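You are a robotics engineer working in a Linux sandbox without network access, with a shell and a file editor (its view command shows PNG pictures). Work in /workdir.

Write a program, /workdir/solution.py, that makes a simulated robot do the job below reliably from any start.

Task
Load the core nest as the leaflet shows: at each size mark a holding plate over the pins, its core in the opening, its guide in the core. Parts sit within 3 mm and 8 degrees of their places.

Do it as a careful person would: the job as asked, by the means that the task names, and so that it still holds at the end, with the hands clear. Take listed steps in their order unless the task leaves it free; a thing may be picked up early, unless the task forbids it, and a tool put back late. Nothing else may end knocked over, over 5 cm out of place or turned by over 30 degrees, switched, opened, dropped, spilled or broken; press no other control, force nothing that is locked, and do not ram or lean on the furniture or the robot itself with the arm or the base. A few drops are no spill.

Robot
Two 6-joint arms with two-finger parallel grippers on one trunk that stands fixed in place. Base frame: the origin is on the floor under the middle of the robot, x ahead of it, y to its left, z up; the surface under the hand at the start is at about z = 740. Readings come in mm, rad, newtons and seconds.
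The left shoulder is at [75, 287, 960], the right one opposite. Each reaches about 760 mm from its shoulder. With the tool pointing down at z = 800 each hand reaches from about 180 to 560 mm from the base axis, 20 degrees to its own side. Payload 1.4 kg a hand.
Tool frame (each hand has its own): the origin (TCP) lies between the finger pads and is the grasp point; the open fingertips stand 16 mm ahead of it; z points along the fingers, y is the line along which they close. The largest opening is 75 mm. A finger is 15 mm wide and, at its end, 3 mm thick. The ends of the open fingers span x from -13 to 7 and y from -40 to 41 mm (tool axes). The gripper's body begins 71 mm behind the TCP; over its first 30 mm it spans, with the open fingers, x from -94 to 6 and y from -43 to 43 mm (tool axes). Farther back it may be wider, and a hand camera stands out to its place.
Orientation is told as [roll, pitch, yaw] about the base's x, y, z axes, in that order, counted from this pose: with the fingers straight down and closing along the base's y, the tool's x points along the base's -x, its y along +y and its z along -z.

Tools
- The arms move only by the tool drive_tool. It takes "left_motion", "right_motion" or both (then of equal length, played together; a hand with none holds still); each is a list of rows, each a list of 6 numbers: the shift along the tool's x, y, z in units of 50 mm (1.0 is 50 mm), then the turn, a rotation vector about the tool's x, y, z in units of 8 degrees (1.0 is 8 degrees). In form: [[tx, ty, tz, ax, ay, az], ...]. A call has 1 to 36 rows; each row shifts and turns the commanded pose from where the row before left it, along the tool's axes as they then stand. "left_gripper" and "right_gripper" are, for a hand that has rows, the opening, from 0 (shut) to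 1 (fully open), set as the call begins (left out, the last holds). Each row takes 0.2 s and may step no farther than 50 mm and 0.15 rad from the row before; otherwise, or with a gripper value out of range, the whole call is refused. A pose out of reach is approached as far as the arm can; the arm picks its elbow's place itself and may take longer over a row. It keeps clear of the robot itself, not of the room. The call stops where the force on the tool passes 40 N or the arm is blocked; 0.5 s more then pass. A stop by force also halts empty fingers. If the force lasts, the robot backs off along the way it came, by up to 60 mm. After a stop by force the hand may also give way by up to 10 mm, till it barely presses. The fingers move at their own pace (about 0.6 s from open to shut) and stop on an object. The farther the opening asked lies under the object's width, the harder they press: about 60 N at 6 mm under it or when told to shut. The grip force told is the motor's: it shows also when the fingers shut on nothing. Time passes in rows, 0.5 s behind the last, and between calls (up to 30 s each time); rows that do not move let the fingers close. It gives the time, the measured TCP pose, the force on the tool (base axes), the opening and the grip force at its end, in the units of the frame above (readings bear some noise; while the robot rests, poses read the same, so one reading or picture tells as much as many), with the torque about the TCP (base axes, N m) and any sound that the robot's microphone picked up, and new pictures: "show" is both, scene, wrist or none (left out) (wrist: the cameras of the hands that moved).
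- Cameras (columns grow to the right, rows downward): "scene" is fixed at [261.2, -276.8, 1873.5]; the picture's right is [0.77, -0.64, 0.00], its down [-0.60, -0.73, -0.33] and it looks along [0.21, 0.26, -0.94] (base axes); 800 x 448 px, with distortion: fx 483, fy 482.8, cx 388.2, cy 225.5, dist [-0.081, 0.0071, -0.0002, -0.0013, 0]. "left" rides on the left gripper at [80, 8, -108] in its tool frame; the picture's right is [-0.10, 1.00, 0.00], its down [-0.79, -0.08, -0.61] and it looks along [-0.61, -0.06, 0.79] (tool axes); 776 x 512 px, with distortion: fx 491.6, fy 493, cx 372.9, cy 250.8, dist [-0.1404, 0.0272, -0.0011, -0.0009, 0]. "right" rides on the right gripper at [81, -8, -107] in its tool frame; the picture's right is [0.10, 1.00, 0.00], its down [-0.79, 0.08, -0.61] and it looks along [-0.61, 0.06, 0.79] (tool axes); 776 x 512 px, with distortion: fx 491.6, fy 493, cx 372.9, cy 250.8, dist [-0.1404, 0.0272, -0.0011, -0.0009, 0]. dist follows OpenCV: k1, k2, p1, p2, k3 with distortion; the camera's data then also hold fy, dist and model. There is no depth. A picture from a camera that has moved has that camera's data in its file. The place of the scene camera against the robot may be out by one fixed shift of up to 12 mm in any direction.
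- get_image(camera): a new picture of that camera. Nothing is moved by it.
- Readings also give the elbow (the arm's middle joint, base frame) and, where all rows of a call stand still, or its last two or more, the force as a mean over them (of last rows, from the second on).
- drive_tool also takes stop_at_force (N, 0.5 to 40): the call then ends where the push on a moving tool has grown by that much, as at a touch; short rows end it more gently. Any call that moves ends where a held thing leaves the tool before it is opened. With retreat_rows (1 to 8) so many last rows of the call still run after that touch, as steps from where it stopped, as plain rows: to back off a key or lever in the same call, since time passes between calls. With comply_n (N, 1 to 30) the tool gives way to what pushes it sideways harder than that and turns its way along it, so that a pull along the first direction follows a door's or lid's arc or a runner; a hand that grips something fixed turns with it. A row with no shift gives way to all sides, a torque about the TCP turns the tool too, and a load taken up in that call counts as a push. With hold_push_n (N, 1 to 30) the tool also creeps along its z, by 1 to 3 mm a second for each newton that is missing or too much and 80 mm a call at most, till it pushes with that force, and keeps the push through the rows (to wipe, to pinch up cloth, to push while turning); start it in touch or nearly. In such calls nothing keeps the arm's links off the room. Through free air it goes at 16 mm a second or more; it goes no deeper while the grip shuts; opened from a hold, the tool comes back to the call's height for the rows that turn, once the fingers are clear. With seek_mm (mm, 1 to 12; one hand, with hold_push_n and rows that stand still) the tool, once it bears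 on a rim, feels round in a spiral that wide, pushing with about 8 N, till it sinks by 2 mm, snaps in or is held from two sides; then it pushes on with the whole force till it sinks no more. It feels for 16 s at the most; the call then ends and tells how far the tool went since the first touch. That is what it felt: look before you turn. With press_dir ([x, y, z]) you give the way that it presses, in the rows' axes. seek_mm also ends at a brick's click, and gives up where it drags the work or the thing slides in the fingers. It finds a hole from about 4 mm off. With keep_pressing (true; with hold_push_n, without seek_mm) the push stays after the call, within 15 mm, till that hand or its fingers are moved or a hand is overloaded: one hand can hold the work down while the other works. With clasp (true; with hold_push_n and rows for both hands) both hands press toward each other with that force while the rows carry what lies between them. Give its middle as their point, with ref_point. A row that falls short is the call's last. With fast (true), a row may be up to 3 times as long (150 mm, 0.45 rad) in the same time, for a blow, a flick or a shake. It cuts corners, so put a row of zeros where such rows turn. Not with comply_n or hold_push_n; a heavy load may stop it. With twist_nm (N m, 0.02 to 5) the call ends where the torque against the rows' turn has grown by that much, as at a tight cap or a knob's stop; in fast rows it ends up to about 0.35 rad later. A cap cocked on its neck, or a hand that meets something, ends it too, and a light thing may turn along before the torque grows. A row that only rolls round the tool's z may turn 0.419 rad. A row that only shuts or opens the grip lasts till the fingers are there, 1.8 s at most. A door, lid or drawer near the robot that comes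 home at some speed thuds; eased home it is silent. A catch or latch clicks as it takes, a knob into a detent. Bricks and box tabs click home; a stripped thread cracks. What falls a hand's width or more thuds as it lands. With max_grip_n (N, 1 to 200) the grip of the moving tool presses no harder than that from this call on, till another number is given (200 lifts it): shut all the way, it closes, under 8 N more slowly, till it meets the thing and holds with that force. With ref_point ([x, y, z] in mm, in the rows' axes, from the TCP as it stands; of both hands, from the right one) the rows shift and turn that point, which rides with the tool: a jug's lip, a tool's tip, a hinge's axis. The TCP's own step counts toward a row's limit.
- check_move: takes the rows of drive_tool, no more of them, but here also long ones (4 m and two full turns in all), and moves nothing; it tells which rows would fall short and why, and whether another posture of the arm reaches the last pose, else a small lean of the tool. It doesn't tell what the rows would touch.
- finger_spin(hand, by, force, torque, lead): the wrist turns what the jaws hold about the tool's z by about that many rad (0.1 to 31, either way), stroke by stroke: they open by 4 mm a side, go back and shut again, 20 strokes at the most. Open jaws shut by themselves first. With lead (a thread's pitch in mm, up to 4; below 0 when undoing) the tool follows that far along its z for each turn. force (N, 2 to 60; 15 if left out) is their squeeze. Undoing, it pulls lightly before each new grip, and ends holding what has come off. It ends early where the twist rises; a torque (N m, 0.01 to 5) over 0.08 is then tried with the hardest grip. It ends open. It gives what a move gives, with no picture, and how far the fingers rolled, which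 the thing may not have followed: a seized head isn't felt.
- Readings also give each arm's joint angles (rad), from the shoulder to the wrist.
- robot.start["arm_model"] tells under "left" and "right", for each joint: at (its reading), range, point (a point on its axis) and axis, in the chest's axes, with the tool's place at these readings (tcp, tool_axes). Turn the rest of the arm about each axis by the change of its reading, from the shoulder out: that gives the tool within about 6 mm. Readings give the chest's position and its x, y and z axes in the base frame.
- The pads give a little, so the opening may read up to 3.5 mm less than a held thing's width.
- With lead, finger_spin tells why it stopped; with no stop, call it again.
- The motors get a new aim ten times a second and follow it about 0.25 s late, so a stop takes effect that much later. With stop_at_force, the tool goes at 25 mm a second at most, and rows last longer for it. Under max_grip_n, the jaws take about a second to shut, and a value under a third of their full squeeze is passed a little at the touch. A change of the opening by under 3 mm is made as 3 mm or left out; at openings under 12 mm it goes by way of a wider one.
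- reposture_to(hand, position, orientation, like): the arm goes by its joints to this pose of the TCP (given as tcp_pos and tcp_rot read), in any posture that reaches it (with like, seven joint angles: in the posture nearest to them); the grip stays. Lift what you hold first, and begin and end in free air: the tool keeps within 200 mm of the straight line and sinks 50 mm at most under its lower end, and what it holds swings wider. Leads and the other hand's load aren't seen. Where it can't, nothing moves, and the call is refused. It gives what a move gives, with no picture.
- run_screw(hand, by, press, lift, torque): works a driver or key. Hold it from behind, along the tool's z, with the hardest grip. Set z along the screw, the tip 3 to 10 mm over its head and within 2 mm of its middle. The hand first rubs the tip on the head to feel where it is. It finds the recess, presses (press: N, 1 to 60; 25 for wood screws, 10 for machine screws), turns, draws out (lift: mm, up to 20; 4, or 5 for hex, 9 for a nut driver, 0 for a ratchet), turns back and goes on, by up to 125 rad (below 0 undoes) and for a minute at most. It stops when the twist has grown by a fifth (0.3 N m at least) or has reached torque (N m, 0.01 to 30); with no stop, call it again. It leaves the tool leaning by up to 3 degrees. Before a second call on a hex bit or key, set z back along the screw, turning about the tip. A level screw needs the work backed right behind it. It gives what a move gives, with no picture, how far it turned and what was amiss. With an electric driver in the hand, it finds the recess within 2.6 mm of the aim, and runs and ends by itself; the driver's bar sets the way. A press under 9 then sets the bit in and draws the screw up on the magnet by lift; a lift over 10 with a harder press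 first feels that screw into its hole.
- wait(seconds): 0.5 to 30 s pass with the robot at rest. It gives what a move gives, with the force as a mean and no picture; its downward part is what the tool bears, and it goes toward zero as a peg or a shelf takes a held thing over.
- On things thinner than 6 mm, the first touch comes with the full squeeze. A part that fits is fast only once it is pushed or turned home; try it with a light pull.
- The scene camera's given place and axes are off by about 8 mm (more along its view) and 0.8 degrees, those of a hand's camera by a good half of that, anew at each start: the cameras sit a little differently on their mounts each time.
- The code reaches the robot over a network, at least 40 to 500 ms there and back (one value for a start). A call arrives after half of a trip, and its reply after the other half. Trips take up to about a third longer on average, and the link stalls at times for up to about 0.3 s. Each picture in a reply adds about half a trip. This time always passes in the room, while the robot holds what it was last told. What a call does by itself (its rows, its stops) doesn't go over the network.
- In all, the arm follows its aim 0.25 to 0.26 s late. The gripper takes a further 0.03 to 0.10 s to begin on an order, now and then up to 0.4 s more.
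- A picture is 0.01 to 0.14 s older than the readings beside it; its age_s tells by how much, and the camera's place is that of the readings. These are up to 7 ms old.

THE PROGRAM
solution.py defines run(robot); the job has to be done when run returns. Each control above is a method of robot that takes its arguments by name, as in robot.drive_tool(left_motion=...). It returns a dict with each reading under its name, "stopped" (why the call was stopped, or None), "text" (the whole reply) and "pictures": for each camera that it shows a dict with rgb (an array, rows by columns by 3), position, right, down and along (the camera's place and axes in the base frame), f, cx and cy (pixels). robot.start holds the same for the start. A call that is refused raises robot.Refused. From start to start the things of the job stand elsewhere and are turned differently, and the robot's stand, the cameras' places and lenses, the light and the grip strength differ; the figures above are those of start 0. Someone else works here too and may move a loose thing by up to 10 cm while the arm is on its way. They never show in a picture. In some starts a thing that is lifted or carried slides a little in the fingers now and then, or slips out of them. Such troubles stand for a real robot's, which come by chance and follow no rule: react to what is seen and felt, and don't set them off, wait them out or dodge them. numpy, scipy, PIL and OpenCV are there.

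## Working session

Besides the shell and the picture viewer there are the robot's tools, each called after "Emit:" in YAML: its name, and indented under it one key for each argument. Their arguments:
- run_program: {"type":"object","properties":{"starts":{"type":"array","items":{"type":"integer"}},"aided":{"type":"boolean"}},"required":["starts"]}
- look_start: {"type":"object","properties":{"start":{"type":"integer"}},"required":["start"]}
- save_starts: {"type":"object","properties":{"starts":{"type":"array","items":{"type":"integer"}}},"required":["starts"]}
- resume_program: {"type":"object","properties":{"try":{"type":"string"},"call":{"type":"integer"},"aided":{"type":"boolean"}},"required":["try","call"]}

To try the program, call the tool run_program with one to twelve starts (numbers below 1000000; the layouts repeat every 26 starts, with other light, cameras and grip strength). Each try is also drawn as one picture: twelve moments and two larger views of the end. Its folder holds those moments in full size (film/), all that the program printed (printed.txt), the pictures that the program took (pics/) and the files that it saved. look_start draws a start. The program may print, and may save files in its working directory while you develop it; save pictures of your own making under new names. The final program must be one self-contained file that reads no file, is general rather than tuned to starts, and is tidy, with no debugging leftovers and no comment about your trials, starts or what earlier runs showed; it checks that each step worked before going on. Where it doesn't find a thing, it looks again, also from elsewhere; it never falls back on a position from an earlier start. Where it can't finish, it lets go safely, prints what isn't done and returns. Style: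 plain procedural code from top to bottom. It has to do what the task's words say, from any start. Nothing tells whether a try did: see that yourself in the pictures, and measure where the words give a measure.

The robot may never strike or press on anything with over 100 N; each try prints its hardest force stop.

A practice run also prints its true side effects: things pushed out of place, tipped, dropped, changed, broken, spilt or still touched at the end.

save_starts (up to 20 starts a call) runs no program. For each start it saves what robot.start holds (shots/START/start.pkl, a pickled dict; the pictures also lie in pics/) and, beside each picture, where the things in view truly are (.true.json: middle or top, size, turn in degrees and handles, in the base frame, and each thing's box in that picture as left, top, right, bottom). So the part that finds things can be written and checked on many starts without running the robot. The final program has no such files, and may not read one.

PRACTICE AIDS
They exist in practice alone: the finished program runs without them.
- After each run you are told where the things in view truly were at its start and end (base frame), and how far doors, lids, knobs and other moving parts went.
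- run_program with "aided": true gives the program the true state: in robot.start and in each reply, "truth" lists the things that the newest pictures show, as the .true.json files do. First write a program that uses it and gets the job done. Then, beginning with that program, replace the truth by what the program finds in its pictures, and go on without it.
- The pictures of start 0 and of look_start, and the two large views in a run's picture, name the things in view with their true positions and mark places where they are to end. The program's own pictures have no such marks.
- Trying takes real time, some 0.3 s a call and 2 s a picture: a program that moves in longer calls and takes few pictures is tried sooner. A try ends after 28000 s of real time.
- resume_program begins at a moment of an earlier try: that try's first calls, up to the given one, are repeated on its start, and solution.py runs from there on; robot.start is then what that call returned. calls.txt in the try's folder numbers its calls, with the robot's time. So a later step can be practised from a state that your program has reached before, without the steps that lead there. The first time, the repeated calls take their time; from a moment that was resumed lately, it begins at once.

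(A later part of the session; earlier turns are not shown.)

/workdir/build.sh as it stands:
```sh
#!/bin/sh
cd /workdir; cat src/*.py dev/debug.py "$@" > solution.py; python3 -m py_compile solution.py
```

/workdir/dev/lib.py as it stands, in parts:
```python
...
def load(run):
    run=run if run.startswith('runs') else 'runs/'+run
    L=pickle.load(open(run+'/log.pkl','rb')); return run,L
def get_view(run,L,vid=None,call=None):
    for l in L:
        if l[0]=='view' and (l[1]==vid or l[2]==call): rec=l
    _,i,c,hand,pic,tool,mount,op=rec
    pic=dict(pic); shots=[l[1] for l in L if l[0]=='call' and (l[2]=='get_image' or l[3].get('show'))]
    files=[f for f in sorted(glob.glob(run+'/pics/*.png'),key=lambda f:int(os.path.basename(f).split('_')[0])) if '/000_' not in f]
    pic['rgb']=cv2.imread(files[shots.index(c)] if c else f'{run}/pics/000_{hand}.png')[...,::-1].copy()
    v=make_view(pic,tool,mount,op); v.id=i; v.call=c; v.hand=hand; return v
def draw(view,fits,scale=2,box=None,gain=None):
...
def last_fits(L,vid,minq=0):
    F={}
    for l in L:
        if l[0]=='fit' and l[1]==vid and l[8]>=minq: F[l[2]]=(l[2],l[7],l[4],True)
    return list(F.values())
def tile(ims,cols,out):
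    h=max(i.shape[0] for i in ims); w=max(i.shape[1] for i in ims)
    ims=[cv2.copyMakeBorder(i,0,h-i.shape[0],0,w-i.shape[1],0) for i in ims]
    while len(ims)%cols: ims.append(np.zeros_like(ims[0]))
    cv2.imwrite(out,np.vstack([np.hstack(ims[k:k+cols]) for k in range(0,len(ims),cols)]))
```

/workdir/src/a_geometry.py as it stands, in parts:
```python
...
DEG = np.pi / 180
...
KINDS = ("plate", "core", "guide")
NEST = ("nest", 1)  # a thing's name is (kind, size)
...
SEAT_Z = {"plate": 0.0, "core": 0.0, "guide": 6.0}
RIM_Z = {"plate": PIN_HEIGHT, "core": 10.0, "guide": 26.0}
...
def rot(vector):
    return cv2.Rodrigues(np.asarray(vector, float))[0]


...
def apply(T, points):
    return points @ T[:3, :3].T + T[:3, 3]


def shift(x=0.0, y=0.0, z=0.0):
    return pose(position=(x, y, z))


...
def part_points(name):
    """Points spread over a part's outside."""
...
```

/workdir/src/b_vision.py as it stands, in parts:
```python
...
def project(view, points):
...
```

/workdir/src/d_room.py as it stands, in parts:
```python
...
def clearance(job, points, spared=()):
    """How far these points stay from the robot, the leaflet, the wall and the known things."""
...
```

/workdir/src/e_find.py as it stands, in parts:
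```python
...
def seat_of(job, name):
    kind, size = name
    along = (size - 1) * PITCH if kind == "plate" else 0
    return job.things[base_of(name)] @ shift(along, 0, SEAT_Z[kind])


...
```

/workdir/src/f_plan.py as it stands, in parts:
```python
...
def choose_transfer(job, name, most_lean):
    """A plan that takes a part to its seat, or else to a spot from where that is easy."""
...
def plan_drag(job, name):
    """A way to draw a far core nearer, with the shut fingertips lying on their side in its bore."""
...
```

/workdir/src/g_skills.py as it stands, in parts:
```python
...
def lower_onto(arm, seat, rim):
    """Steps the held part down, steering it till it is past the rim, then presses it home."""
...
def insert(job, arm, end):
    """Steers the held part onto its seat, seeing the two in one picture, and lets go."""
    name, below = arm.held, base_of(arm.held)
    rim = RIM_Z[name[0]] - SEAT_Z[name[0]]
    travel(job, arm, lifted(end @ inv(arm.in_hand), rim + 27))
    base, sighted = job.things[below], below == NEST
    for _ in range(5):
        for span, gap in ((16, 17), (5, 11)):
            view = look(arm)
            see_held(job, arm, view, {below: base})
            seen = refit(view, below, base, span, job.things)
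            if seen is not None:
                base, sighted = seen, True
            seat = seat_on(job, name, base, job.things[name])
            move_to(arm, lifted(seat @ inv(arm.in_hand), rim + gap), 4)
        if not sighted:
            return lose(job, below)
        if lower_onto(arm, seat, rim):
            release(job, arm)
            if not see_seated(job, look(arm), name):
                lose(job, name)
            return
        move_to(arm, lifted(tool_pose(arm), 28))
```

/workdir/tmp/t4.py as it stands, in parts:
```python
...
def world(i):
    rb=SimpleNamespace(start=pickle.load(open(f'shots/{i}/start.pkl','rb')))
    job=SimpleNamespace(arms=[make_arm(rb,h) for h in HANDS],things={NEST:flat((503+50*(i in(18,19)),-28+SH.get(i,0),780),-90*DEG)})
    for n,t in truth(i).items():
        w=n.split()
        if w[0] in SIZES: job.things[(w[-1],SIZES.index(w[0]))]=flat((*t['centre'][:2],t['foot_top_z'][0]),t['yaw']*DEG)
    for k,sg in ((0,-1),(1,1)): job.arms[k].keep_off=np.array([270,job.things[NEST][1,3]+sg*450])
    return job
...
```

```bash
cd /workdir && cat > tmp/m1.py <<'E'
import glob,re,numpy as np
for f in sorted(glob.glob('/workdir/runs/0[12]*/notes.txt')+glob.glob('/workdir/runs/03*/notes.txt')):
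    L=open(f).read().split('\n')
    for i,l in enumerate(L):
        m=re.search(r"NOT SEEN (\('\w+', \d\)) (\d+)",l)
        if m:
            a=re.search(r"lost .*?\[ *([-\d. ]+)\]",L[i-1][8:]); 
            b=[x for x in L[i+1:i+30] if 'spotted '+m.group(1) in x][:1]
            if a and b:
                a=np.array(a.group(1).split(),float); b=np.array(re.search(r"\) \[ *([-\d. ]+)\]",b[0]).group(1).split(),float)
                if np.linalg.norm(b-a)>12: print(f.split('/')[3],m.group(1),m.group(2),a.round(),b.round(),(b-a).round(),round(np.linalg.norm(b-a)))
E
python3 tmp/m1.py
```

```text
019_start16 ('guide', 2) 14 [ 542. -307.  739.] [ 509. -269.  740.] [-33.  38.   0.] 50
019_start24 ('plate', 1) 14 [322.   8. 742.] [278. -71. 742.] [-44. -79.  -0.] 91
019_start25 ('plate', 2) 14 [599. 351. 768.] [536. 300. 768.] [-62. -51.  -1.] 81
019_start8 ('core', 0) 14 [332. 135. 744.] [257. 117. 741.] [-75. -18.  -3.] 77
020_start30 ('core', 1) 14 [ 597. -267.  738.] [ 552. -290.  741.] [-44. -23.   3.] 50
020_start36 ('guide', 1) 14 [ 447. -234.  740.] [ 521. -348.  739.] [  74. -115.   -1.] 136
020_start39 ('guide', 0) 14 [ 444. -357.  742.] [ 451. -452.  743.] [  6. -94.   1.] 95
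020_start39 ('guide', 1) 14 [ 406. -248.  742.] [ 367. -297.  742.] [-39. -48.   0.] 62
020_start43 ('plate', 2) 14 [580. 338. 770.] [532. 417. 771.] [-48.  80.   1.] 93
021_start30 ('guide', 1) 14 [ 412. -263.  739.] [416. -94. 753.] [  4. 168.  14.] 169
021_start30 ('guide', 2) 14 [ 502. -326.  740.] [ 561. -384.  741.] [ 59. -58.   1.] 83
021_start31 ('guide', 0) 14 [ 500. -335.  740.] [ 478. -396.  741.] [-22. -61.   0.] 65
021_start31 ('guide', 0) 14 [323.  20. 742.] [253.   4. 747.] [-70. -16.   4.] 72
021_start39 ('plate', 2) 14 [322. -76. 742.] [272. -95. 742.] [-51. -18.   0.] 54
021_start39 ('core', 1) 10 [366. 219. 760.] [360. 205. 741.] [ -6. -14. -18.] 24
021_start39 ('guide', 0) 14 [ 445. -358.  743.] [ 446. -446.  743.] [  2. -88.   0.] 88
021_start40 ('guide', 0) 14 [327. -30. 743.] [379.  41. 744.] [52. 71.  1.] 88
021_start47 ('core', 0) 4 [365. -32. 763.] [339. -26. 761.] [-26.   6.  -2.] 26
021_start48 ('plate', 2) 14 [322. -40. 742.] [322.  61. 741.] [ -0. 101.  -1.] 101
021_start48 ('core', 0) 4 [345. -38. 763.] [322. -50. 764.] [-23. -11.   1.] 26
021_start48 ('core', 0) 14 [344. -37. 764.] [322. -50. 764.] [-22. -13.   0.] 26
021_start48 ('core', 0) 14 [344. -37. 764.] [322. -50. 764.] [-23. -13.  -0.] 26
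021_start48 ('core', 0) 14 [344. -37. 764.] [322. -50. 764.] [-23. -13.   0.] 26
021_start48 ('core', 0) 14 [344. -37. 764.] [322. -50. 763.] [-22. -13.  -0.] 26
021_start48 ('core', 0) 14 [345. -37. 763.] [322. -50. 764.] [-23. -13.   0.] 26
021_start48 ('guide', 1) 14 [ 319. -288.  740.] [ 329. -240.  741.] [10. 48.  1.] 49
023_start57 ('guide', 0) 14 [ 503. -336.  742.] [ 424. -280.  743.] [-79.  56.   1.] 97
023_start63 ('plate', 1) 14 [334.  26. 741.] [302.  97. 741.] [-32.  70.  -0.] 77
023_start65 ('guide', 0) 14 [ 448. -359.  742.] [ 447. -297.  740.] [-1. 62. -2.] 62
023_start66 ('core', 0) 14 [333.  19. 743.] [268.  65. 743.] [-65.  46.  -0.] 80
023_start67 ('plate', 1) 14 [337. -21. 743.] [324. -96. 743.] [-13. -75.   0.] 76
023_start69 ('guide', 0) 10 [319.  43. 740.] [299.  63. 753.] [-19.  20.  12.] 31
025_start79 ('core', 2) 14 [ 694. -313.  738.] [ 735. -382.  738.] [ 42. -69.   0.] 81
025_start86 ('plate', 2) 20 [553. 382. 767.] [571. 346. 768.] [ 19. -36.   0.] 41
025_start88 ('plate', 2) 20 [619. 466. 769.] [586. 404. 769.] [-34. -62.   0.] 70
025_start97 ('plate', 2) 20 [669. 353. 767.] [620. 377. 768.] [-48.  25.   0.] 54
026_start134 ('core', 1) 20 [ 594. -269.  740.] [ 666. -319.  740.] [ 72. -50.  -0.] 88
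026_start137 ('core', 0) 20 [326.  72. 743.] [224.  74. 743.] [-102.    2.   -0.] 102
027_start158 ('core', 0) 20 [328.  73. 744.] [294. 111. 742.] [-34.  38.  -2.] 51
027_start159 ('core', 0) 20 [336. 133. 745.] [279. 175. 742.] [-58.  42.  -3.] 72
027_start163 ('guide', 0) 20 [ 415. -487.  742.] [ 406. -542.  742.] [ -8. -54.   0.] 55
027_start164 ('core', 0) 20 [330. 122. 743.] [340. 211. 741.] [10. 89. -3.] 90
027_start168 ('plate', 2) 20 [603. 502. 768.] [575. 508. 769.] [-28.   6.   0.] 29
027_start175 ('plate', 0) 20 [505. 243. 768.] [576. 246. 768.] [71.  4.  0.] 71
029_start206 ('plate', 1) 20 [320.   5. 744.] [340. 101. 742.] [20. 96. -2.] 98
031_start192 ('core', 1) 20 [ 556. -251.  738.] [ 508. -277.  738.] [-48. -26.   0.] 55
031_start206 ('guide', 0) 20 [ 424. -322.  741.] [ 486. -353.  741.] [ 63. -30.   0.] 70
```

```bash
cd /workdir && cat > tmp/m2.py <<'E'
exec(open('/workdir/tmp/t4.py').read().split("if __name__")[0])
def chain(job,n):
    txt=''
    for step in range(8):
        p=choose_transfer(job,n,36*DEG)
        if p is None and n[0]=='core':
            d=plan_drag(job,n)
            if d: txt+='D>'; job.things[n]=shift(*d.way*.85)@job.things[n]; continue
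        p=p or choose_transfer(job,n,56*DEG)
        if p is None: return txt+'NONE'
        txt+='%s%d'%(p.arm.hand[0],round(p.lean/DEG)); job.things[n]=p.end
        if p.seating: return txt
        txt+='>'
    return txt+'LOOP'
if __name__=='__main__':
  for i in map(int,sys.argv[1:]):
    job=world(i); rng=np.random.default_rng(i)
    for k in KINDS:
        for s in range(3):
            n=(k,s); T0=job.things[n]; a0=rng.uniform(0,6.3)
            for a in a0+np.arange(6)*np.pi/3:
                r=rng.uniform(50,100); T=shift(r*np.cos(a),r*np.sin(a))@T0; job.things[n]=T
                P=apply(T,part_points(n)); gap=clearance(job,P,[n])
                if gap<8: continue
                if k=='plate' and (abs(T[0,3]-job.things[NEST][0,3]-20)>100 or abs(T[1,3]-job.things[NEST][1,3]-385)>100): continue
                print(i,n,np.round(T[:2,3]),'gap %.0f'%gap,chain(job,n),flush=True)
            job.things[n]=seat_of(job,n)
E
(OMP_NUM_THREADS=1 python3 tmp/m2.py $(seq 0 2 25) > tmp/m2a.txt 2>&1 & OMP_NUM_THREADS=1 python3 tmp/m2.py $(seq 1 2 25) > tmp/m2b.txt 2>&1; wait); cat tmp/m2[ab].txt | wc -l; grep -h "NONE\|LOOP" tmp/m2[ab].txt
```

```text
873
0 ('core', 2) [ 819. -379.] gap 120 NONE
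0 ('core', 2) [ 872. -327.] gap 68 NONE
16 ('core', 2) [ 844. -418.] gap 160 NONE
16 ('core', 2) [ 811. -330.] gap 71 NONE
11 ('core', 2) [ 799. -483.] gap 123 NONE
11 ('guide', 0) [ 187. -611.] gap 8 NONE
21 ('core', 2) [ 807. -351.] gap 91 NONE
21 ('core', 2) [ 807. -293.] gap 32 NONE
25 ('core', 2) [ 754. -271.] gap 12 NONE
```

```bash
cd /workdir && grep -n "NOT LOWERED\|lowered" runs/031_start186/notes.txt | head -8 | cut -c1-140; python3 - <<'E'
exec(open('/workdir/dev/lib.py').read())
run,L=load('031_start186')
V=[l for l in L if l[0]=='view' and l[2]<143][-1]; v=get_view(run,L,vid=V[1]); F=last_fits(L,v.id)
px=project(v,[f for f in F if f[0][0]=='plate'][0][1][:3,3]).astype(int); print(px)
box=(max(px[0]-200,0),max(px[1]-170,0),px[0]+200,px[1]+130)
tile([draw(v,F,3,box)],1,'tmp/a.png')
E
```

```text
21:[98 206s]   lowered 13 q 0.79/123 q 0.95/43 base [-2.   0.4  1.6] end [0.6 0.8 0.6] F [-0.1, -0.5, 0.3]
26:[143 279s] NOT LOWERED 20 q 0.72/134 q 0.86/134 base [-0.3 -1.3  0.4] end [-0.2  0.6 12.2] F [-6.5, 6.5, 2.2]
28:[170 314s] NOT LOWERED 20 q 0.71/134 q 0.85/129 base [-0.1 -0.9  1.1] end [-0.5  0.3 11.9] F [-2.8, 3.1, 4.9]
30:[198 352s] NOT LOWERED 20 q 0.71/134 q 0.85/130 base [ 0.3 -1.   1.2] end [-0.4  0.2 12.2] F [-4.3, 3.0, 3.9]
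33:[217 378s]   lowered 11 q 0.71/134 q 0.83/136 base [ 0.1 -0.1  0.1] end [-1.2  0.4  1. ] F [-3.5, 2.8, -1.1]
41:[275 494s]   lowered 8 q 0.90/117 q 0.95/44 base [-1.8 -1.7  1.1] end [ 0.3 -0.3  0.1] F [-0.5, 0.5, 1.1]
51:[340 623s]   lowered 12 q 0.77/115 q 0.80/91 base [-0.7  0.7  0.8] end [-0.3 -0.8 -0.5] F [0.3, 0.8, 4.3]
56:[375 692s]   lowered 8 q 0.80/117 q 0.77/84 base [-2.  -0.9  3.6] end [ 0.5 -0.4 -1.2] F [0.0, -0.6, 0.5]
[242 216]
```

View /workdir/tmp/a.png

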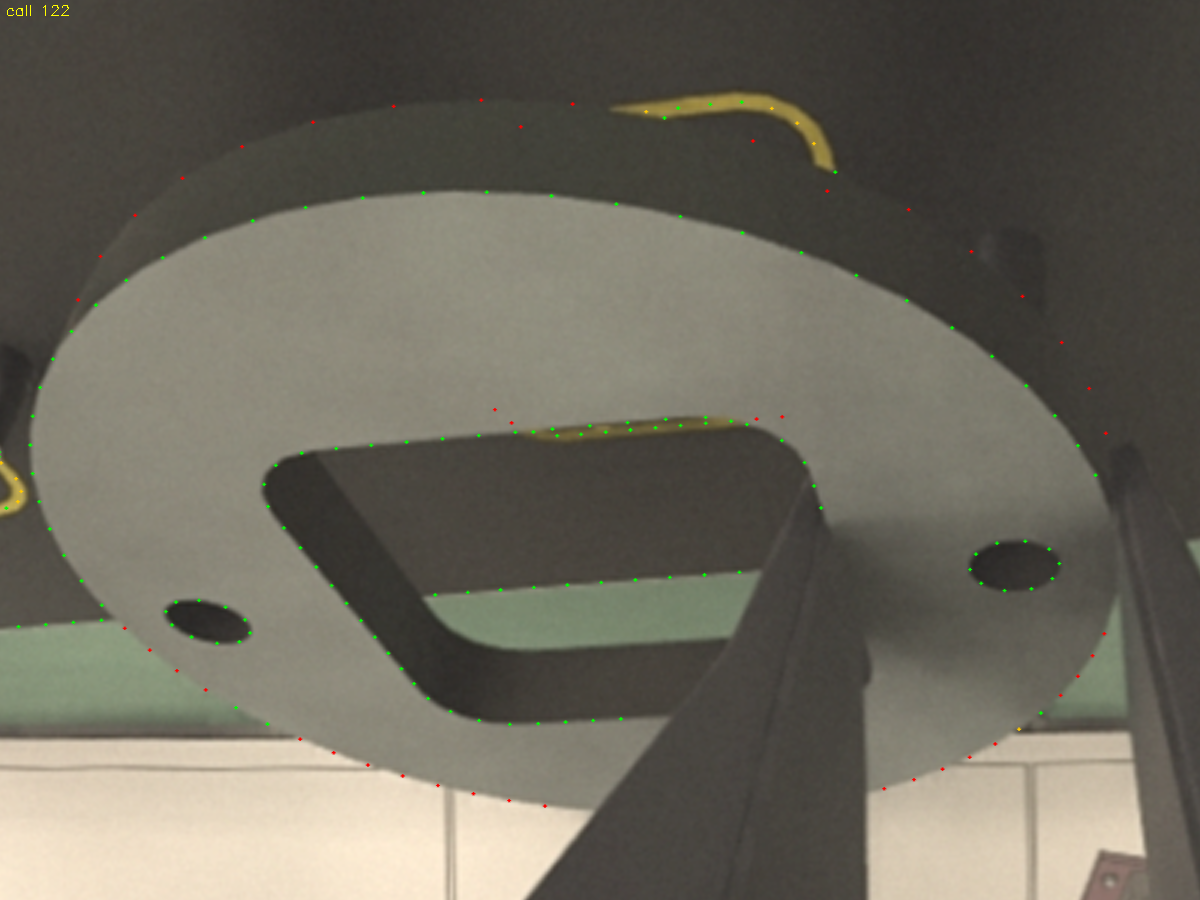

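```bash
cd /workdir && cat > tmp/p9.py <<'E'
exec(open('/workdir/dev/lib.py').read())
np.set_printoptions(precision=2)
import collections
S=collections.defaultdict(list)
for run in sorted(glob.glob('runs/027_*')+glob.glob('runs/029_*')+glob.glob('runs/031_*')):
    run,L=load(run); view=None; fit=None; path=[]
    def flush():
        if path and path[-1][2][2]<5:
            name=fit[2]; cam=(view[5]@view[6])[:3,3]; ray=fit[7][:3,3]-cam; M=rot([0,0,-np.arctan2(ray[1],ray[0])])
            rim=RIM_Z[name[0]]-SEAT_Z[name[0]]
            inn=[p for p in path if p[2][2]<rim-5][0]
            S[name[0],int(np.degrees(np.arctan2(-ray[2],np.hypot(*ray[:2])))//10*10)].append(np.r_[(M@inn[2])[:2],M@path[-1][2],len(path)])
    for l in L:
        if l[0]=='view': flush(); path=[]; view=l; fit=None
        if l[0]=='fit' and fit is None: fit=l
        if l[0]=='nudge': path.append(l)
for k in sorted(S): A=np.array(S[k]); print(k,len(A),A.mean(0),A.std(0))
E
OMP_NUM_THREADS=1 python3 tmp/p9.py
```

```text
('core', 20) 1 [ 0.24 -0.05 -0.11  0.56 -0.56  8.  ] [0. 0. 0. 0. 0. 0.]
('core', 30) 5 [-0.08 -0.34  0.18 -0.26 -0.66  8.4 ] [0.38 0.41 0.18 0.5  0.19 1.5 ]
('core', 40) 13 [-0.22 -0.16  0.08 -0.06 -0.63 10.  ] [0.48 0.31 0.46 0.28 1.   1.84]
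('core', 50) 20 [-0.17 -0.09 -0.16 -0.23 -0.01  8.85] [0.39 0.55 0.42 0.42 0.47 1.35]
('core', 60) 12 [-0.13  0.08 -0.23 -0.14 -0.17  9.25] [0.34 0.48 0.31 0.47 0.82 1.96]
('guide', 30) 4 [-0.17 -0.14  0.16 -0.35 -0.23 10.75] [0.48 0.43 0.86 0.53 0.93 1.48]
('guide', 40) 11 [ 0.03 -0.1   0.5  -0.42 -0.07 10.91] [0.44 0.4  0.48 0.55 1.15 1.31]
('guide', 50) 9 [-0.14 -0.09  0.23 -0.04 -0.58 10.  ] [0.35 0.21 1.   0.46 1.28 1.76]
('guide', 60) 27 [-0.41 -0.12 -0.6  -0.24 -0.39  8.74] [0.42 0.47 0.57 0.46 0.61 1.67]
('plate', 30) 7 [-0.94  0.06 -0.95  0.02  0.83  9.86] [0.38 0.35 0.36 0.57 0.69 2.75]
('plate', 40) 6 [-0.24  0.17 -0.12  0.24 -0.17 11.  ] [0.52 0.27 0.45 0.29 0.75 1.63]
('plate', 50) 38 [-0.06  0.13 -0.07  0.12  0.32  9.53] [0.57 0.35 0.65 0.43 0.93 2.5 ]
```

```bash
cd /workdir && python3 - <<'E'
p='src/g_skills.py'; s=open(p).read()
old='''    for _ in range(5):
        for span, gap in ((16, 17), (5, 11)):'''
new='''    for nearer in (0.0, 1.2, 0.0, -1.2, 1.2):  # distance is what the camera judges least well
        for span, gap in ((16, 17), (5, 11)):'''
assert old in s; s=s.replace(old,new)
old='''        if lower_onto(arm, seat, rim):
'''
new='''        toward = (view.camera - seat)[:2, 3]
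        if lower_onto(arm, shift(*nearer * toward / np.linalg.norm(toward)) @ seat, rim):
'''
assert old in s; s=s.replace(old,new); open(p,'w').write(s)
E
tail -28 src/g_skills.py; ./build.sh
```

```text
            nudge(arm, shift(z=-2), steps)
    return (tool_pose(arm) @ arm.in_hand - seat)[2, 3] < 6


def insert(job, arm, end):
    """Steers the held part onto its seat, seeing the two in one picture, and lets go."""
    name, below = arm.held, base_of(arm.held)
    rim = RIM_Z[name[0]] - SEAT_Z[name[0]]
    travel(job, arm, lifted(end @ inv(arm.in_hand), rim + 27))
    base, sighted = job.things[below], below == NEST
    for nearer in (0.0, 1.2, 0.0, -1.2, 1.2):  # distance is what the camera judges least well
        for span, gap in ((16, 17), (5, 11)):
            view = look(arm)
            see_held(job, arm, view, {below: base})
            seen = refit(view, below, base, span, job.things)
            if seen is not None:
                base, sighted = seen, True
            seat = seat_on(job, name, base, job.things[name])
            move_to(arm, lifted(seat @ inv(arm.in_hand), rim + gap), 4)
        if not sighted:
            return lose(job, below)
        toward = (view.camera - seat)[:2, 3]
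        if lower_onto(arm, shift(*nearer * toward / np.linalg.norm(toward)) @ seat, rim):
            release(job, arm)
            if not see_seated(job, look(arm), name):
                lose(job, name)
            return
        move_to(arm, lifted(tool_pose(arm), 28))
```

Emit:
run_program:
  starts: [209,212,216,221,226,227,229,219,220,233,234,215]

```text
start 209: the program ran to its end; ended at 966 s after 552 calls; force stops 0; side effects: none; picture: runs/032_start209/film.png
truly, at the start (base frame, mm): small bore holding plate middle [464.0, 283.0, 773.0], turned -78.0 degrees; small square core middle [625.0, -494.0, 753.0], turned 84.0 degrees; small bore guide middle [432.0, -507.0, 762.0], turned -20.0 degrees; medium bore holding plate middle [492.0, 413.0, 773.0], turned -96.0 degrees; medium square core middle [541.0, -340.0, 753.0], turned -96.0 degrees; medium bore guide middle [369.0, -181.0, 762.0], turned -45.0 degrees; large bore holding plate middle [578.0, 336.0, 773.0], turned -42.0 degrees; large square core middle [693.0, -328.0, 753.0], turned 44.0 degrees; large bore guide middle [395.0, -253.0, 762.0], turned 139.0 degrees; coil keeper middle [505.0, -665.0, 749.0], turned -90.0 degrees; blue coil middle [505.0, -765.0, 750.0], turned 16.0 degrees
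truly, at the end (base frame, mm): small bore holding plate middle [502.0, 99.0, 787.0], turned -90.0 degrees; small square core middle [502.0, 100.0, 795.0], turned -90.0 degrees; small bore guide middle [502.0, 100.0, 810.0], turned -167.0 degrees; medium bore holding plate middle [502.0, -25.0, 787.0], turned -90.0 degrees; medium square core middle [502.0, -25.0, 795.0], turned -89.0 degrees; medium bore guide middle [502.0, -25.0, 810.0], turned -28.0 degrees; large bore holding plate middle [502.0, -150.0, 787.0], turned -90.0 degrees; large square core middle [503.0, -151.0, 795.0], turned 90.0 degrees; large bore guide middle [502.0, -150.0, 810.0], turned 65.0 degrees; coil keeper middle [505.0, -665.0, 749.0], turned -90.0 degrees; blue coil middle [505.0, -765.0, 750.0], turned 16.0 degrees
[153] NOT LOWERED 20 q 0.71/133 q 0.86/141 base [-0.3 -0.7  0.9] end [ 1.  -0.7 16.9] F [1.4, -1.3, 4.1]
[552] END cpu 21

start 212: the program ran to its end; ended at 851 s after 495 calls; force stops 0; side effects: none; picture: runs/032_start212/film.png
truly, at the start (base frame, mm): small bore holding plate middle [464.0, 283.0, 773.0], turned -78.0 degrees; small square core middle [457.0, -515.0, 753.0], turned -63.0 degrees; small bore guide middle [463.0, -441.0, 762.0], turned -138.0 degrees; medium bore holding plate middle [469.0, 435.0, 773.0], turned -104.0 degrees; medium square core middle [578.0, -291.0, 753.0], turned -116.0 degrees; medium bore guide middle [393.0, -273.0, 762.0], turned -115.0 degrees; large bore holding plate middle [587.0, 355.0, 773.0], turned -47.0 degrees; large square core middle [608.0, -416.0, 753.0], turned -60.0 degrees; coil keeper middle [505.0, -665.0, 749.0], turned -90.0 degrees; blue coil middle [505.0, -765.0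, 750.0], turned 16.0 degrees
truly, at the end (base frame, mm): small bore holding plate middle [502.0, 100.0, 787.0], turned -90.0 degrees; small square core middle [503.0, 100.0, 795.0], turned 90.0 degrees; small bore guide middle [503.0, 100.0, 810.0], turned 104.0 degrees; medium bore holding plate middle [502.0, -26.0, 787.0], turned -90.0 degrees; medium square core middle [502.0, -25.0, 795.0], turned -90.0 degrees; medium bore guide middle [502.0, -26.0, 810.0], turned -82.0 degrees; large bore holding plate middle [502.0, -150.0, 787.0], turned -90.0 degrees; large square core middle [503.0, -151.0, 795.0], turned 0.0 degrees; large bore guide middle [503.0, -151.0, 810.0], turned -125.0 degrees; coil keeper middle [505.0, -665.0, 749.0], turned -90.0 degrees
[495] END cpu 19

start 216: the program ran to its end; ended at 848 s after 525 calls; force stops 0; side effects: none; picture: runs/032_start216/film.png
truly, at the start (base frame, mm): small bore holding plate middle [464.0, 283.0, 773.0], turned -78.0 degrees; small square core middle [670.0, -522.0, 753.0], turned 101.0 degrees; small bore guide middle [419.0, -525.0, 762.0], turned -101.0 degrees; medium bore holding plate middle [458.0, 419.0, 773.0], turned -106.0 degrees; medium square core middle [525.0, -312.0, 753.0], turned -73.0 degrees; medium bore guide middle [327.0, -192.0, 762.0], turned 164.0 degrees; large bore holding plate middle [560.0, 382.0, 773.0], turned -26.0 degrees; large square core middle [615.0, -374.0, 753.0], turned 81.0 degrees; large bore guide middle [380.0, -261.0, 762.0], turned -79.0 degrees; coil keeper middle [505.0, -665.0, 749.0], turned -90.0 degrees; blue coil middle [505.0, -765.0, 750.0], turned 16.0 degrees
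truly, at the end (base frame, mm): small bore holding plate middle [502.0, 99.0, 787.0], turned -90.0 degrees; small square core middle [502.0, 100.0, 795.0], turned -90.0 degrees; small bore guide middle [502.0, 100.0, 810.0], turned -9.0 degrees; medium bore holding plate middle [502.0, -25.0, 787.0], turned -90.0 degrees; medium square core middle [502.0, -25.0, 795.0], turned -90.0 degrees; medium bore guide middle [502.0, -25.0, 810.0], turned 166.0 degrees; large bore holding plate middle [502.0, -151.0, 787.0], turned -90.0 degrees; large square core middle [503.0, -151.0, 795.0], turned -180.0 degrees; large bore guide middle [503.0, -150.0, 810.0], turned -168.0 degrees; coil keeper middle [505.0, -665.0, 749.0], turned -90.0 degrees; blue coil middle [505.0, -765.0, 750.0], turned 16.0 degrees
[525] END cpu 20

start 221: the program ran to its end; ended at 856 s after 559 calls; force stops 0; side effects: none; picture: runs/032_start221/film.png
truly, at the start (base frame, mm): small bore holding plate middle [464.0, 333.0, 773.0], turned -78.0 degrees; small square core middle [536.0, -427.0, 753.0], turned 76.0 degrees; small bore guide middle [461.0, -348.0, 762.0], turned -175.0 degrees; medium bore holding plate middle [497.0, 475.0, 773.0], turned -101.0 degrees; medium square core middle [541.0, -240.0, 753.0], turned -93.0 degrees; medium bore guide middle [421.0, -242.0, 762.0], turned -126.0 degrees; large bore holding plate middle [569.0, 381.0, 773.0], turned -64.0 degrees; large square core middle [642.0, -257.0, 753.0], turned 130.0 degrees; large bore guide middle [337.0, -201.0, 762.0], turned 104.0 degrees; coil keeper middle [505.0, -615.0, 749.0], turned -90.0 degrees; blue coil middle [505.0, -715.0, 750.0], turned 16.0 degrees; red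 coil middle [605.0, -620.0, 750.0], turned 16.0 degrees; leaflet middle [718.0, 47.0, 873.0], turned -90.0 degrees
truly, at the end (base frame, mm): small bore holding plate middle [502.0, 150.0, 787.0], turned -90.0 degrees; small square core middle [502.0, 150.0, 795.0], turned -90.0 degrees; small bore guide middle [501.0, 149.0, 810.0], turned -91.0 degrees; medium bore holding plate middle [502.0, 25.0, 787.0], turned -90.0 degrees; medium square core middle [502.0, 25.0, 795.0], turned -90.0 degrees; medium bore guide middle [502.0, 25.0, 810.0], turned -102.0 degrees; large bore holding plate middle [502.0, -100.0, 787.0], turned -90.0 degrees; large square core middle [502.0, -101.0, 795.0], turned 0.0 degrees; large bore guide middle [502.0, -101.0, 810.0], turned 8.0 degrees; coil keeper middle [505.0, -615.0, 749.0], turned -90.0 degrees; blue coil middle [505.0, -715.0, 750.0], turned 16.0 degrees; red coil middle [605.0, -620.0, 750.0], turned 16.0 degrees; yellow coil middle [595.0, -700.0, 750.0], turned 39.0 degrees
[376] NOT SEEN ('guide', 0) 20 q 0.05/81
[376] PICK FAILED 29.9
[438] NOT LOWERED 10 q 0.66/65 q 0.96/99 base [ 2.8 -0.6  0.6] end [-0.5 -0.3 13.7] F [1.8, 0.3, 14.2]
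[455] NOT LOWERED 10 q 0.75/67 q 0.98/101 base [ 2.3 -2.2  0.6] end [-0.3 -0.2 14. ] F [3.5, 1.3, 14.6]
[559] END cpu 30

start 226: the program ran to its end; ended at 963 s after 631 calls; force stops 0; side effects: none; picture: runs/032_start226/film.png
truly, at the start (base frame, mm): small bore holding plate middle [514.0, 333.0, 773.0], turned -78.0 degrees; small square core middle [649.0, -259.0, 753.0], turned 100.0 degrees; small bore guide middle [393.0, -391.0, 762.0], turned 126.0 degrees; medium bore holding plate middle [535.0, 467.0, 773.0], turned -110.0 degrees; medium square core middle [450.0, -231.0, 753.0], turned 1.0 degrees; medium bore guide middle [343.0, -282.0, 762.0], turned -83.0 degrees; large bore holding plate middle [625.0, 388.0, 773.0], turned -84.0 degrees; large square core middle [727.0, -372.0, 753.0], turned -123.0 degrees; large bore guide middle [542.0, -312.0, 762.0], turned 127.0 degrees; coil keeper middle [555.0, -615.0, 749.0], turned -90.0 degrees; blue coil middle [555.0, -715.0, 750.0], turned 16.0 degrees
truly, at the end (base frame, mm): small bore holding plate middle [552.0, 150.0, 787.0], turned -90.0 degrees; small square core middle [552.0, 150.0, 795.0], turned -180.0 degrees; small bore guide middle [553.0, 150.0, 810.0], turned -14.0 degrees; medium bore holding plate middle [552.0, 25.0, 787.0], turned -90.0 degrees; medium square core middle [553.0, 25.0, 795.0], turned 0.0 degrees; medium bore guide middle [553.0, 25.0, 810.0], turned -102.0 degrees; large bore holding plate middle [552.0, -100.0, 787.0], turned -90.0 degrees; large square core middle [552.0, -101.0, 795.0], turned -90.0 degrees; large bore guide middle [552.0, -101.0, 810.0], turned 152.0 degrees; coil keeper middle [555.0, -615.0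, 749.0], turned -90.0 degrees; blue coil middle [555.0, -715.0, 750.0], turned 16.0 degrees; red coil middle [655.0, -620.0, 750.0], turned 16.0 degrees
[164] NOT LOWERED 20 q 0.72/137 q 0.80/143 base [ 0.1 -0.3  2.5] end [-0.4 -0.1 11.8] F [-8.6, 4.4, 3.8]
[356] NOT LOWERED 20 q 0.89/137 q 0.82/113 base [0.2 0.  4.5] end [ 1.3 -0.4  4.7] F [1.2, 1.2, 8.3]
[414] NOTE drive_tool ['stopped in row 10 (right hand): the held thing left the tool; the commanded pose is now the measured one']
[414] ! mishap right ('core', 2) 0.0 stopped in row 10 (right hand): the held thing left the tool; the commanded pose is now the measure
[631] END cpu 29

start 227: the program ran to its end; ended at 857 s after 542 calls; force stops 0; side effects: none; picture: runs/032_start227/film.png
truly, at the start (base frame, mm): small bore holding plate middle [514.0, 233.0, 773.0], turned -78.0 degrees; small square core middle [602.0, -500.0, 753.0], turned -23.0 degrees; small bore guide middle [422.0, -468.0, 762.0], turned 131.0 degrees; medium bore holding plate middle [514.0, 367.0, 773.0], turned -110.0 degrees; medium square core middle [553.0, -332.0, 753.0], turned 88.0 degrees; medium bore guide middle [440.0, -197.0, 762.0], turned 177.0 degrees; large bore holding plate middle [667.0, 345.0, 773.0], turned -100.0 degrees; large square core middle [639.0, -385.0, 753.0], turned 112.0 degrees; large bore guide middle [512.0, -403.0, 762.0], turned -141.0 degrees
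truly, at the end (base frame, mm): small bore holding plate middle [552.0, 49.0, 787.0], turned -90.0 degrees; small square core middle [552.0, 50.0, 795.0], turned 90.0 degrees; small bore guide middle [553.0, 50.0, 810.0], turned -156.0 degrees; medium bore holding plate middle [552.0, -75.0, 787.0], turned 90.0 degrees; medium square core middle [552.0, -76.0, 795.0], turned 90.0 degrees; medium bore guide middle [552.0, -76.0, 810.0], turned -170.0 degrees; large bore holding plate middle [552.0, -200.0, 787.0], turned -90.0 degrees; large square core middle [553.0, -201.0, 795.0], turned 90.0 degrees; large bore guide middle [553.0, -200.0, 810.0], turned -82.0 degrees; coil keeper middle [555.0, -715.0, 749.0], turned -90.0 degrees; blue coil middle [555.0, -815.0, 750.0], turned 16.0 degrees
[542] END cpu 27

start 229: the program ran to its end; ended at 1056 s after 571 calls; force stops 0; side effects: none; picture: runs/032_start229/film.png
truly, at the start (base frame, mm): small bore holding plate middle [464.0, 283.0, 773.0], turned -78.0 degrees; small square core middle [423.0, -486.0, 753.0], turned 29.0 degrees; small bore guide middle [410.0, -275.0, 762.0], turned 58.0 degrees; medium bore holding plate middle [456.0, 417.0, 773.0], turned -109.0 degrees; medium square core middle [551.0, -343.0, 753.0], turned -131.0 degrees; medium bore guide middle [595.0, -235.0, 762.0], turned -106.0 degrees; large bore holding plate middle [573.0, 324.0, 773.0], turned -62.0 degrees; large square core middle [759.0, -309.0, 753.0], turned 45.0 degrees; large bore guide middle [357.0, -334.0, 762.0], turned -105.0 degrees; coil keeper middle [505.0, -665.0, 749.0], turned -90.0 degrees; blue coil middle [505.0, -765.0, 750.0], turned 16.0 degrees
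truly, at the end (base frame, mm): small bore holding plate middle [502.0, 100.0, 787.0], turned -90.0 degrees; small square core middle [503.0, 100.0, 795.0], turned -89.0 degrees; small bore guide middle [503.0, 100.0, 810.0], turned 163.0 degrees; medium bore holding plate middle [502.0, -25.0, 787.0], turned -90.0 degrees; medium square core middle [502.0, -25.0, 795.0], turned -90.0 degrees; medium bore guide middle [502.0, -25.0, 810.0], turned -75.0 degrees; large bore holding plate middle [502.0, -151.0, 787.0], turned -90.0 degrees; large square core middle [502.0, -151.0, 795.0], turned 0.0 degrees; large bore guide middle [502.0, -151.0, 810.0], turned -179.0 degrees; coil keeper middle [505.0, -665.0, 749.0], turned -90.0 degrees; blue coil middle [505.0, -765.0, 750.0], turned 16.0 degrees; red coil middle [605.0, -670.0, 750.0], turned 16.0 degrees
[571] END cpu 24

start 219: the program ran to its end; ended at 1004 s after 606 calls; force stops 0; side effects: none; picture: runs/032_start219/film.png
truly, at the start (base frame, mm): small bore holding plate middle [464.0, 183.0, 773.0], turned -78.0 degrees; small square core middle [501.0, -567.0, 753.0], turned 22.0 degrees; small bore guide middle [282.0, -603.0, 762.0], turned -118.0 degrees; medium bore holding plate middle [485.0, 325.0, 773.0], turned -97.0 degrees; medium square core middle [622.0, -447.0, 753.0], turned 7.0 degrees; medium bore guide middle [526.0, -396.0, 762.0], turned -54.0 degrees; large bore holding plate middle [581.0, 259.0, 773.0], turned -79.0 degrees; large square core middle [739.0, -476.0, 753.0], turned -56.0 degrees; large bore guide middle [324.0, -474.0, 762.0], turned 165.0 degrees
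truly, at the end (base frame, mm): small bore holding plate middle [502.0, -1.0, 787.0], turned -90.0 degrees; small square core middle [502.0, -1.0, 795.0], turned 90.0 degrees; small bore guide middle [502.0, -1.0, 810.0], turned -31.0 degrees; medium bore holding plate middle [502.0, -125.0, 787.0], turned 90.0 degrees; medium square core middle [503.0, -125.0, 795.0], turned 90.0 degrees; medium bore guide middle [503.0, -125.0, 810.0], turned -10.0 degrees; large bore holding plate middle [502.0, -251.0, 787.0], turned -90.0 degrees; large square core middle [502.0, -251.0, 795.0], turned 90.0 degrees; large bore guide middle [502.0, -251.0, 810.0], turned -77.0 degrees; coil keeper middle [505.0, -765.0, 749.0], turned -90.0 degrees; blue coil middle [505.0, -865.0, 750.0], turned 16.0 degrees; red coil middle [605.0, -770.0, 750.0], turned 16.0 degrees
[122] NOTE drive_tool ['stopped in row 5 (left hand): the held thing left the tool; the commanded pose is now the measured one']
[122] ! mishap left ('plate', 1) 0.0 stopped in row 5 (left hand): the held thing left the tool; the commanded pose is now the measured 
[135] NOT SEEN ('plate', 1) 20 q 0.05/128
[135] PICK FAILED 39.9
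[169] PICK FAILED 37.0
[606] END cpu 28

start 220: the program ran to its end; ended at 951 s after 605 calls; force stops 0; side effects: none; picture: runs/032_start220/film.png
truly, at the start (base frame, mm): small bore holding plate middle [464.0, 483.0, 773.0], turned -78.0 degrees; small square core middle [492.0, -98.0, 753.0], turned 52.0 degrees; small bore guide middle [392.0, -179.0, 762.0], turned 38.0 degrees; medium bore holding plate middle [486.0, 611.0, 773.0], turned -92.0 degrees; medium square core middle [585.0, -98.0, 753.0], turned -93.0 degrees; medium bore guide middle [291.0, 98.0, 762.0], turned -100.0 degrees; large bore holding plate middle [585.0, 517.0, 773.0], turned -60.0 degrees; large square core middle [695.0, -195.0, 753.0], turned 20.0 degrees; large bore guide middle [544.0, -197.0, 762.0], turned 165.0 degrees; coil keeper middle [505.0, -465.0, 749.0], turned -90.0 degrees; blue coil middle [505.0, -565.0, 750.0], turned 16.0 degrees; red coil middle [490.0, -650.0, 750.0], turned -30.0 degrees; red coil middle [605.0, -470.0, 750.0], turned 16.0 degrees; yellow coil middle [595.0, -550.0, 750.0], turned 39.0 degrees; yellow coil middle [585.0, -635.0, 750.0], turned -30.0 degrees
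truly, at the end (base frame, mm): small bore holding plate middle [502.0, 300.0, 787.0], turned -90.0 degrees; small square core middle [503.0, 300.0, 795.0], turned -89.0 degrees; small bore guide middle [503.0, 301.0, 810.0], turned 124.0 degrees; medium bore holding plate middle [503.0, 175.0, 787.0], turned -90.0 degrees; medium square core middle [503.0, 175.0, 795.0], turned -90.0 degrees; medium bore guide middle [503.0, 175.0, 810.0], turned 4.0 degrees; large bore holding plate middle [502.0, 50.0, 787.0], turned 90.0 degrees; large square core middle [503.0, 50.0, 795.0], turned -180.0 degrees; large bore guide middle [503.0, 50.0, 810.0], turned 177.0 degrees; coil keeper middle [505.0, -465.0, 749.0], turned -90.0 degrees; blue coil middle [505.0, -565.0, 750.0], turned 16.0 degrees; red coil middle [605.0, -470.0, 750.0], turned 16.0 degrees
[399] NOTE drive_tool ['stopped in row 10 (left hand): the held thing left the tool; the commanded pose is now the measured one']
[399] ! mishap left ('core', 2) 0.0 stopped in row 10 (left hand): the held thing left the tool; the commanded pose is now the measured 
[605] END cpu 24

start 233: the program ran to its end; ended at 2358 s after 1336 calls; force stops 0; side effects: none; picture: runs/032_start233/film.png
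truly, at the start (base frame, mm): small bore holding plate middle [464.0, 283.0, 773.0], turned -78.0 degrees; small square core middle [460.0, -391.0, 753.0], turned 154.0 degrees; small bore guide middle [411.0, -468.0, 762.0], turned -70.0 degrees; medium bore holding plate middle [480.0, 437.0, 773.0], turned -120.0 degrees; medium square core middle [516.0, -299.0, 753.0], turned -99.0 degrees; medium bore guide middle [363.0, -219.0, 762.0], turned -131.0 degrees; large bore holding plate middle [584.0, 370.0, 773.0], turned -62.0 degrees; large square core middle [703.0, -307.0, 753.0], turned 145.0 degrees; large bore guide middle [376.0, -308.0, 762.0], turned -153.0 degrees
truly, at the end (base frame, mm): small bore holding plate middle [502.0, 99.0, 787.0], turned -90.0 degrees; small square core middle [503.0, 100.0, 795.0], turned -90.0 degrees; small bore guide middle [503.0, 100.0, 810.0], turned 81.0 degrees; medium bore holding plate middle [502.0, -26.0, 787.0], turned 90.0 degrees; medium square core middle [502.0, -26.0, 795.0], turned -90.0 degrees; medium bore guide middle [363.0, -219.0, 762.0], turned -131.0 degrees; large bore holding plate middle [502.0, -150.0, 787.0], turned 90.0 degrees; large square core middle [502.0, -151.0, 795.0], turned -90.0 degrees; large bore guide middle [376.0, -308.0, 762.0], turned -153.0 degrees; coil keeper middle [505.0, -665.0, 749.0], turned -90.0 degrees; blue coil middle [505.0, -765.0, 750.0], turned 16.0 degrees; red coil middle [605.0, -670.0, 750.0], turned 16.0 degrees
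[210] SURVEY MISSED [('guide', 1), ('guide', 2)]
[223] NOTE drive_tool ['stopped in row 9 (left hand): the held thing left the tool; the commanded pose is now the measured one']
[223] ! mishap left ('plate', 0) 0.0 stopped in row 9 (left hand): the held thing left the tool; the commanded pose is now the measured 
[394] NOTE drive_tool ['stopped in row 5 (right hand): the held thing left the tool; the commanded pose is now the measured one']
[394] ! mishap right ('core', 0) 0.0 stopped in row 5 (right hand): the held thing left the tool; the commanded pose is now the measured
[470] NOT SEEN ('core', 1) 20 q 0.03/136
[470] PICK FAILED 63.8
[564] NOTE drive_tool ['stopped in row 8 (right hand): the held thing left the tool; the commanded pose is now the measured one']
[564] ! mishap right ('core', 2) 0.0 stopped in row 8 (right hand): the held thing left the tool; the commanded pose is now the measured
[587] NOTE drive_tool ['stopped in row 13 (right hand): the held thing left the tool; the commanded pose is now the measured one']
[587] ! mishap right ('core', 2) 0.0 stopped in row 13 (right hand): the held thing left the tool; the commanded pose is now the measure
[856] SURVEY MISSED [('guide', 1)]
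[1015] SURVEY MISSED [('guide', 1)]
[1173] SURVEY MISSED [('guide', 2)]
[1332] SURVEY MISSED [('guide', 2)]
Not done: the medium guide is not seated.
Not done: the large guide is not seated.
[1336] END cpu 92

start 234: the program ran to its end; ended at 1019 s after 605 calls; force stops 0; side effects: none; picture: runs/032_start234/film.png
truly, at the start (base frame, mm): small bore holding plate middle [464.0, 283.0, 773.0], turned -78.0 degrees; small square core middle [518.0, -347.0, 753.0], turned 23.0 degrees; small bore guide middle [510.0, -468.0, 762.0], turned -125.0 degrees; medium bore holding plate middle [531.0, 443.0, 773.0], turned -110.0 degrees; medium square core middle [598.0, -288.0, 753.0], turned 8.0 degrees; medium bore guide middle [398.0, -262.0, 762.0], turned -110.0 degrees; large bore holding plate middle [586.0, 316.0, 773.0], turned -74.0 degrees; large square core middle [794.0, -316.0, 753.0], turned 25.0 degrees; large bore guide middle [392.0, -339.0, 762.0], turned -56.0 degrees; coil keeper middle [505.0, -665.0, 749.0], turned -90.0 degrees
truly, at the end (base frame, mm): small bore holding plate middle [502.0, 99.0, 787.0], turned -90.0 degrees; small square core middle [503.0, 99.0, 795.0], turned -180.0 degrees; small bore guide middle [502.0, 99.0, 810.0], turned 98.0 degrees; medium bore holding plate middle [502.0, -25.0, 787.0], turned 90.0 degrees; medium square core middle [501.0, -26.0, 795.0], turned 0.0 degrees; medium bore guide middle [501.0, -26.0, 810.0], turned -82.0 degrees; large bore holding plate middle [502.0, -150.0, 787.0], turned 90.0 degrees; large square core middle [503.0, -151.0, 795.0], turned 90.0 degrees; large bore guide middle [503.0, -151.0, 810.0], turned -115.0 degrees; coil keeper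 middle [505.0, -665.0, 749.0], turned -90.0 degrees; blue coil middle [505.0, -765.0, 750.0], turned 16.0 degrees; red coil middle [605.0, -670.0, 750.0], turned 16.0 degrees
[222] NOTE drive_tool ['stopped in row 8 (right hand): the held thing left the tool; the commanded pose is now the measured one']
[222] ! mishap right ('core', 0) 0.0 stopped in row 8 (right hand): the held thing left the tool; the commanded pose is now the measured
[259] NOT SEEN ('core', 0) 20 q 0.00/134
[259] PICK FAILED 55.8
[605] END cpu 31

start 215: the program ran to its end; ended at 982 s after 544 calls; force stops 0; side effects: none; picture: runs/032_start215/film.png
truly, at the start (base frame, mm): small bore holding plate middle [464.0, 233.0, 773.0], turned -78.0 degrees; small square core middle [579.0, -503.0, 753.0], turned -126.0 degrees; small bore guide middle [404.0, -485.0, 762.0], turned 3.0 degrees; medium bore holding plate middle [490.0, 371.0, 773.0], turned -114.0 degrees; medium square core middle [482.0, -373.0, 753.0], turned 48.0 degrees; medium bore guide middle [374.0, -214.0, 762.0], turned -88.0 degrees; large bore holding plate middle [579.0, 278.0, 773.0], turned -59.0 degrees; large square core middle [631.0, -362.0, 753.0], turned 138.0 degrees; large bore guide middle [298.0, -335.0, 762.0], turned -15.0 degrees
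truly, at the end (base frame, mm): small bore holding plate middle [502.0, 49.0, 787.0], turned -90.0 degrees; small square core middle [502.0, 50.0, 795.0], turned 90.0 degrees; small bore guide middle [502.0, 50.0, 810.0], turned 151.0 degrees; medium bore holding plate middle [502.0, -75.0, 787.0], turned -90.0 degrees; medium square core middle [502.0, -75.0, 795.0], turned 0.0 degrees; medium bore guide middle [502.0, -75.0, 810.0], turned -178.0 degrees; large bore holding plate middle [502.0, -201.0, 787.0], turned -90.0 degrees; large square core middle [503.0, -201.0, 795.0], turned -90.0 degrees; large bore guide middle [503.0, -200.0, 810.0], turned -76.0 degrees; coil keeper middle [505.0, -715.0, 749.0], turned -90.0 degrees; blue coil middle [505.0, -815.0, 750.0], turned 16.0 degrees; red coil middle [605.0, -720.0, 750.0], turned 16.0 degrees
[544] END cpu 59
```

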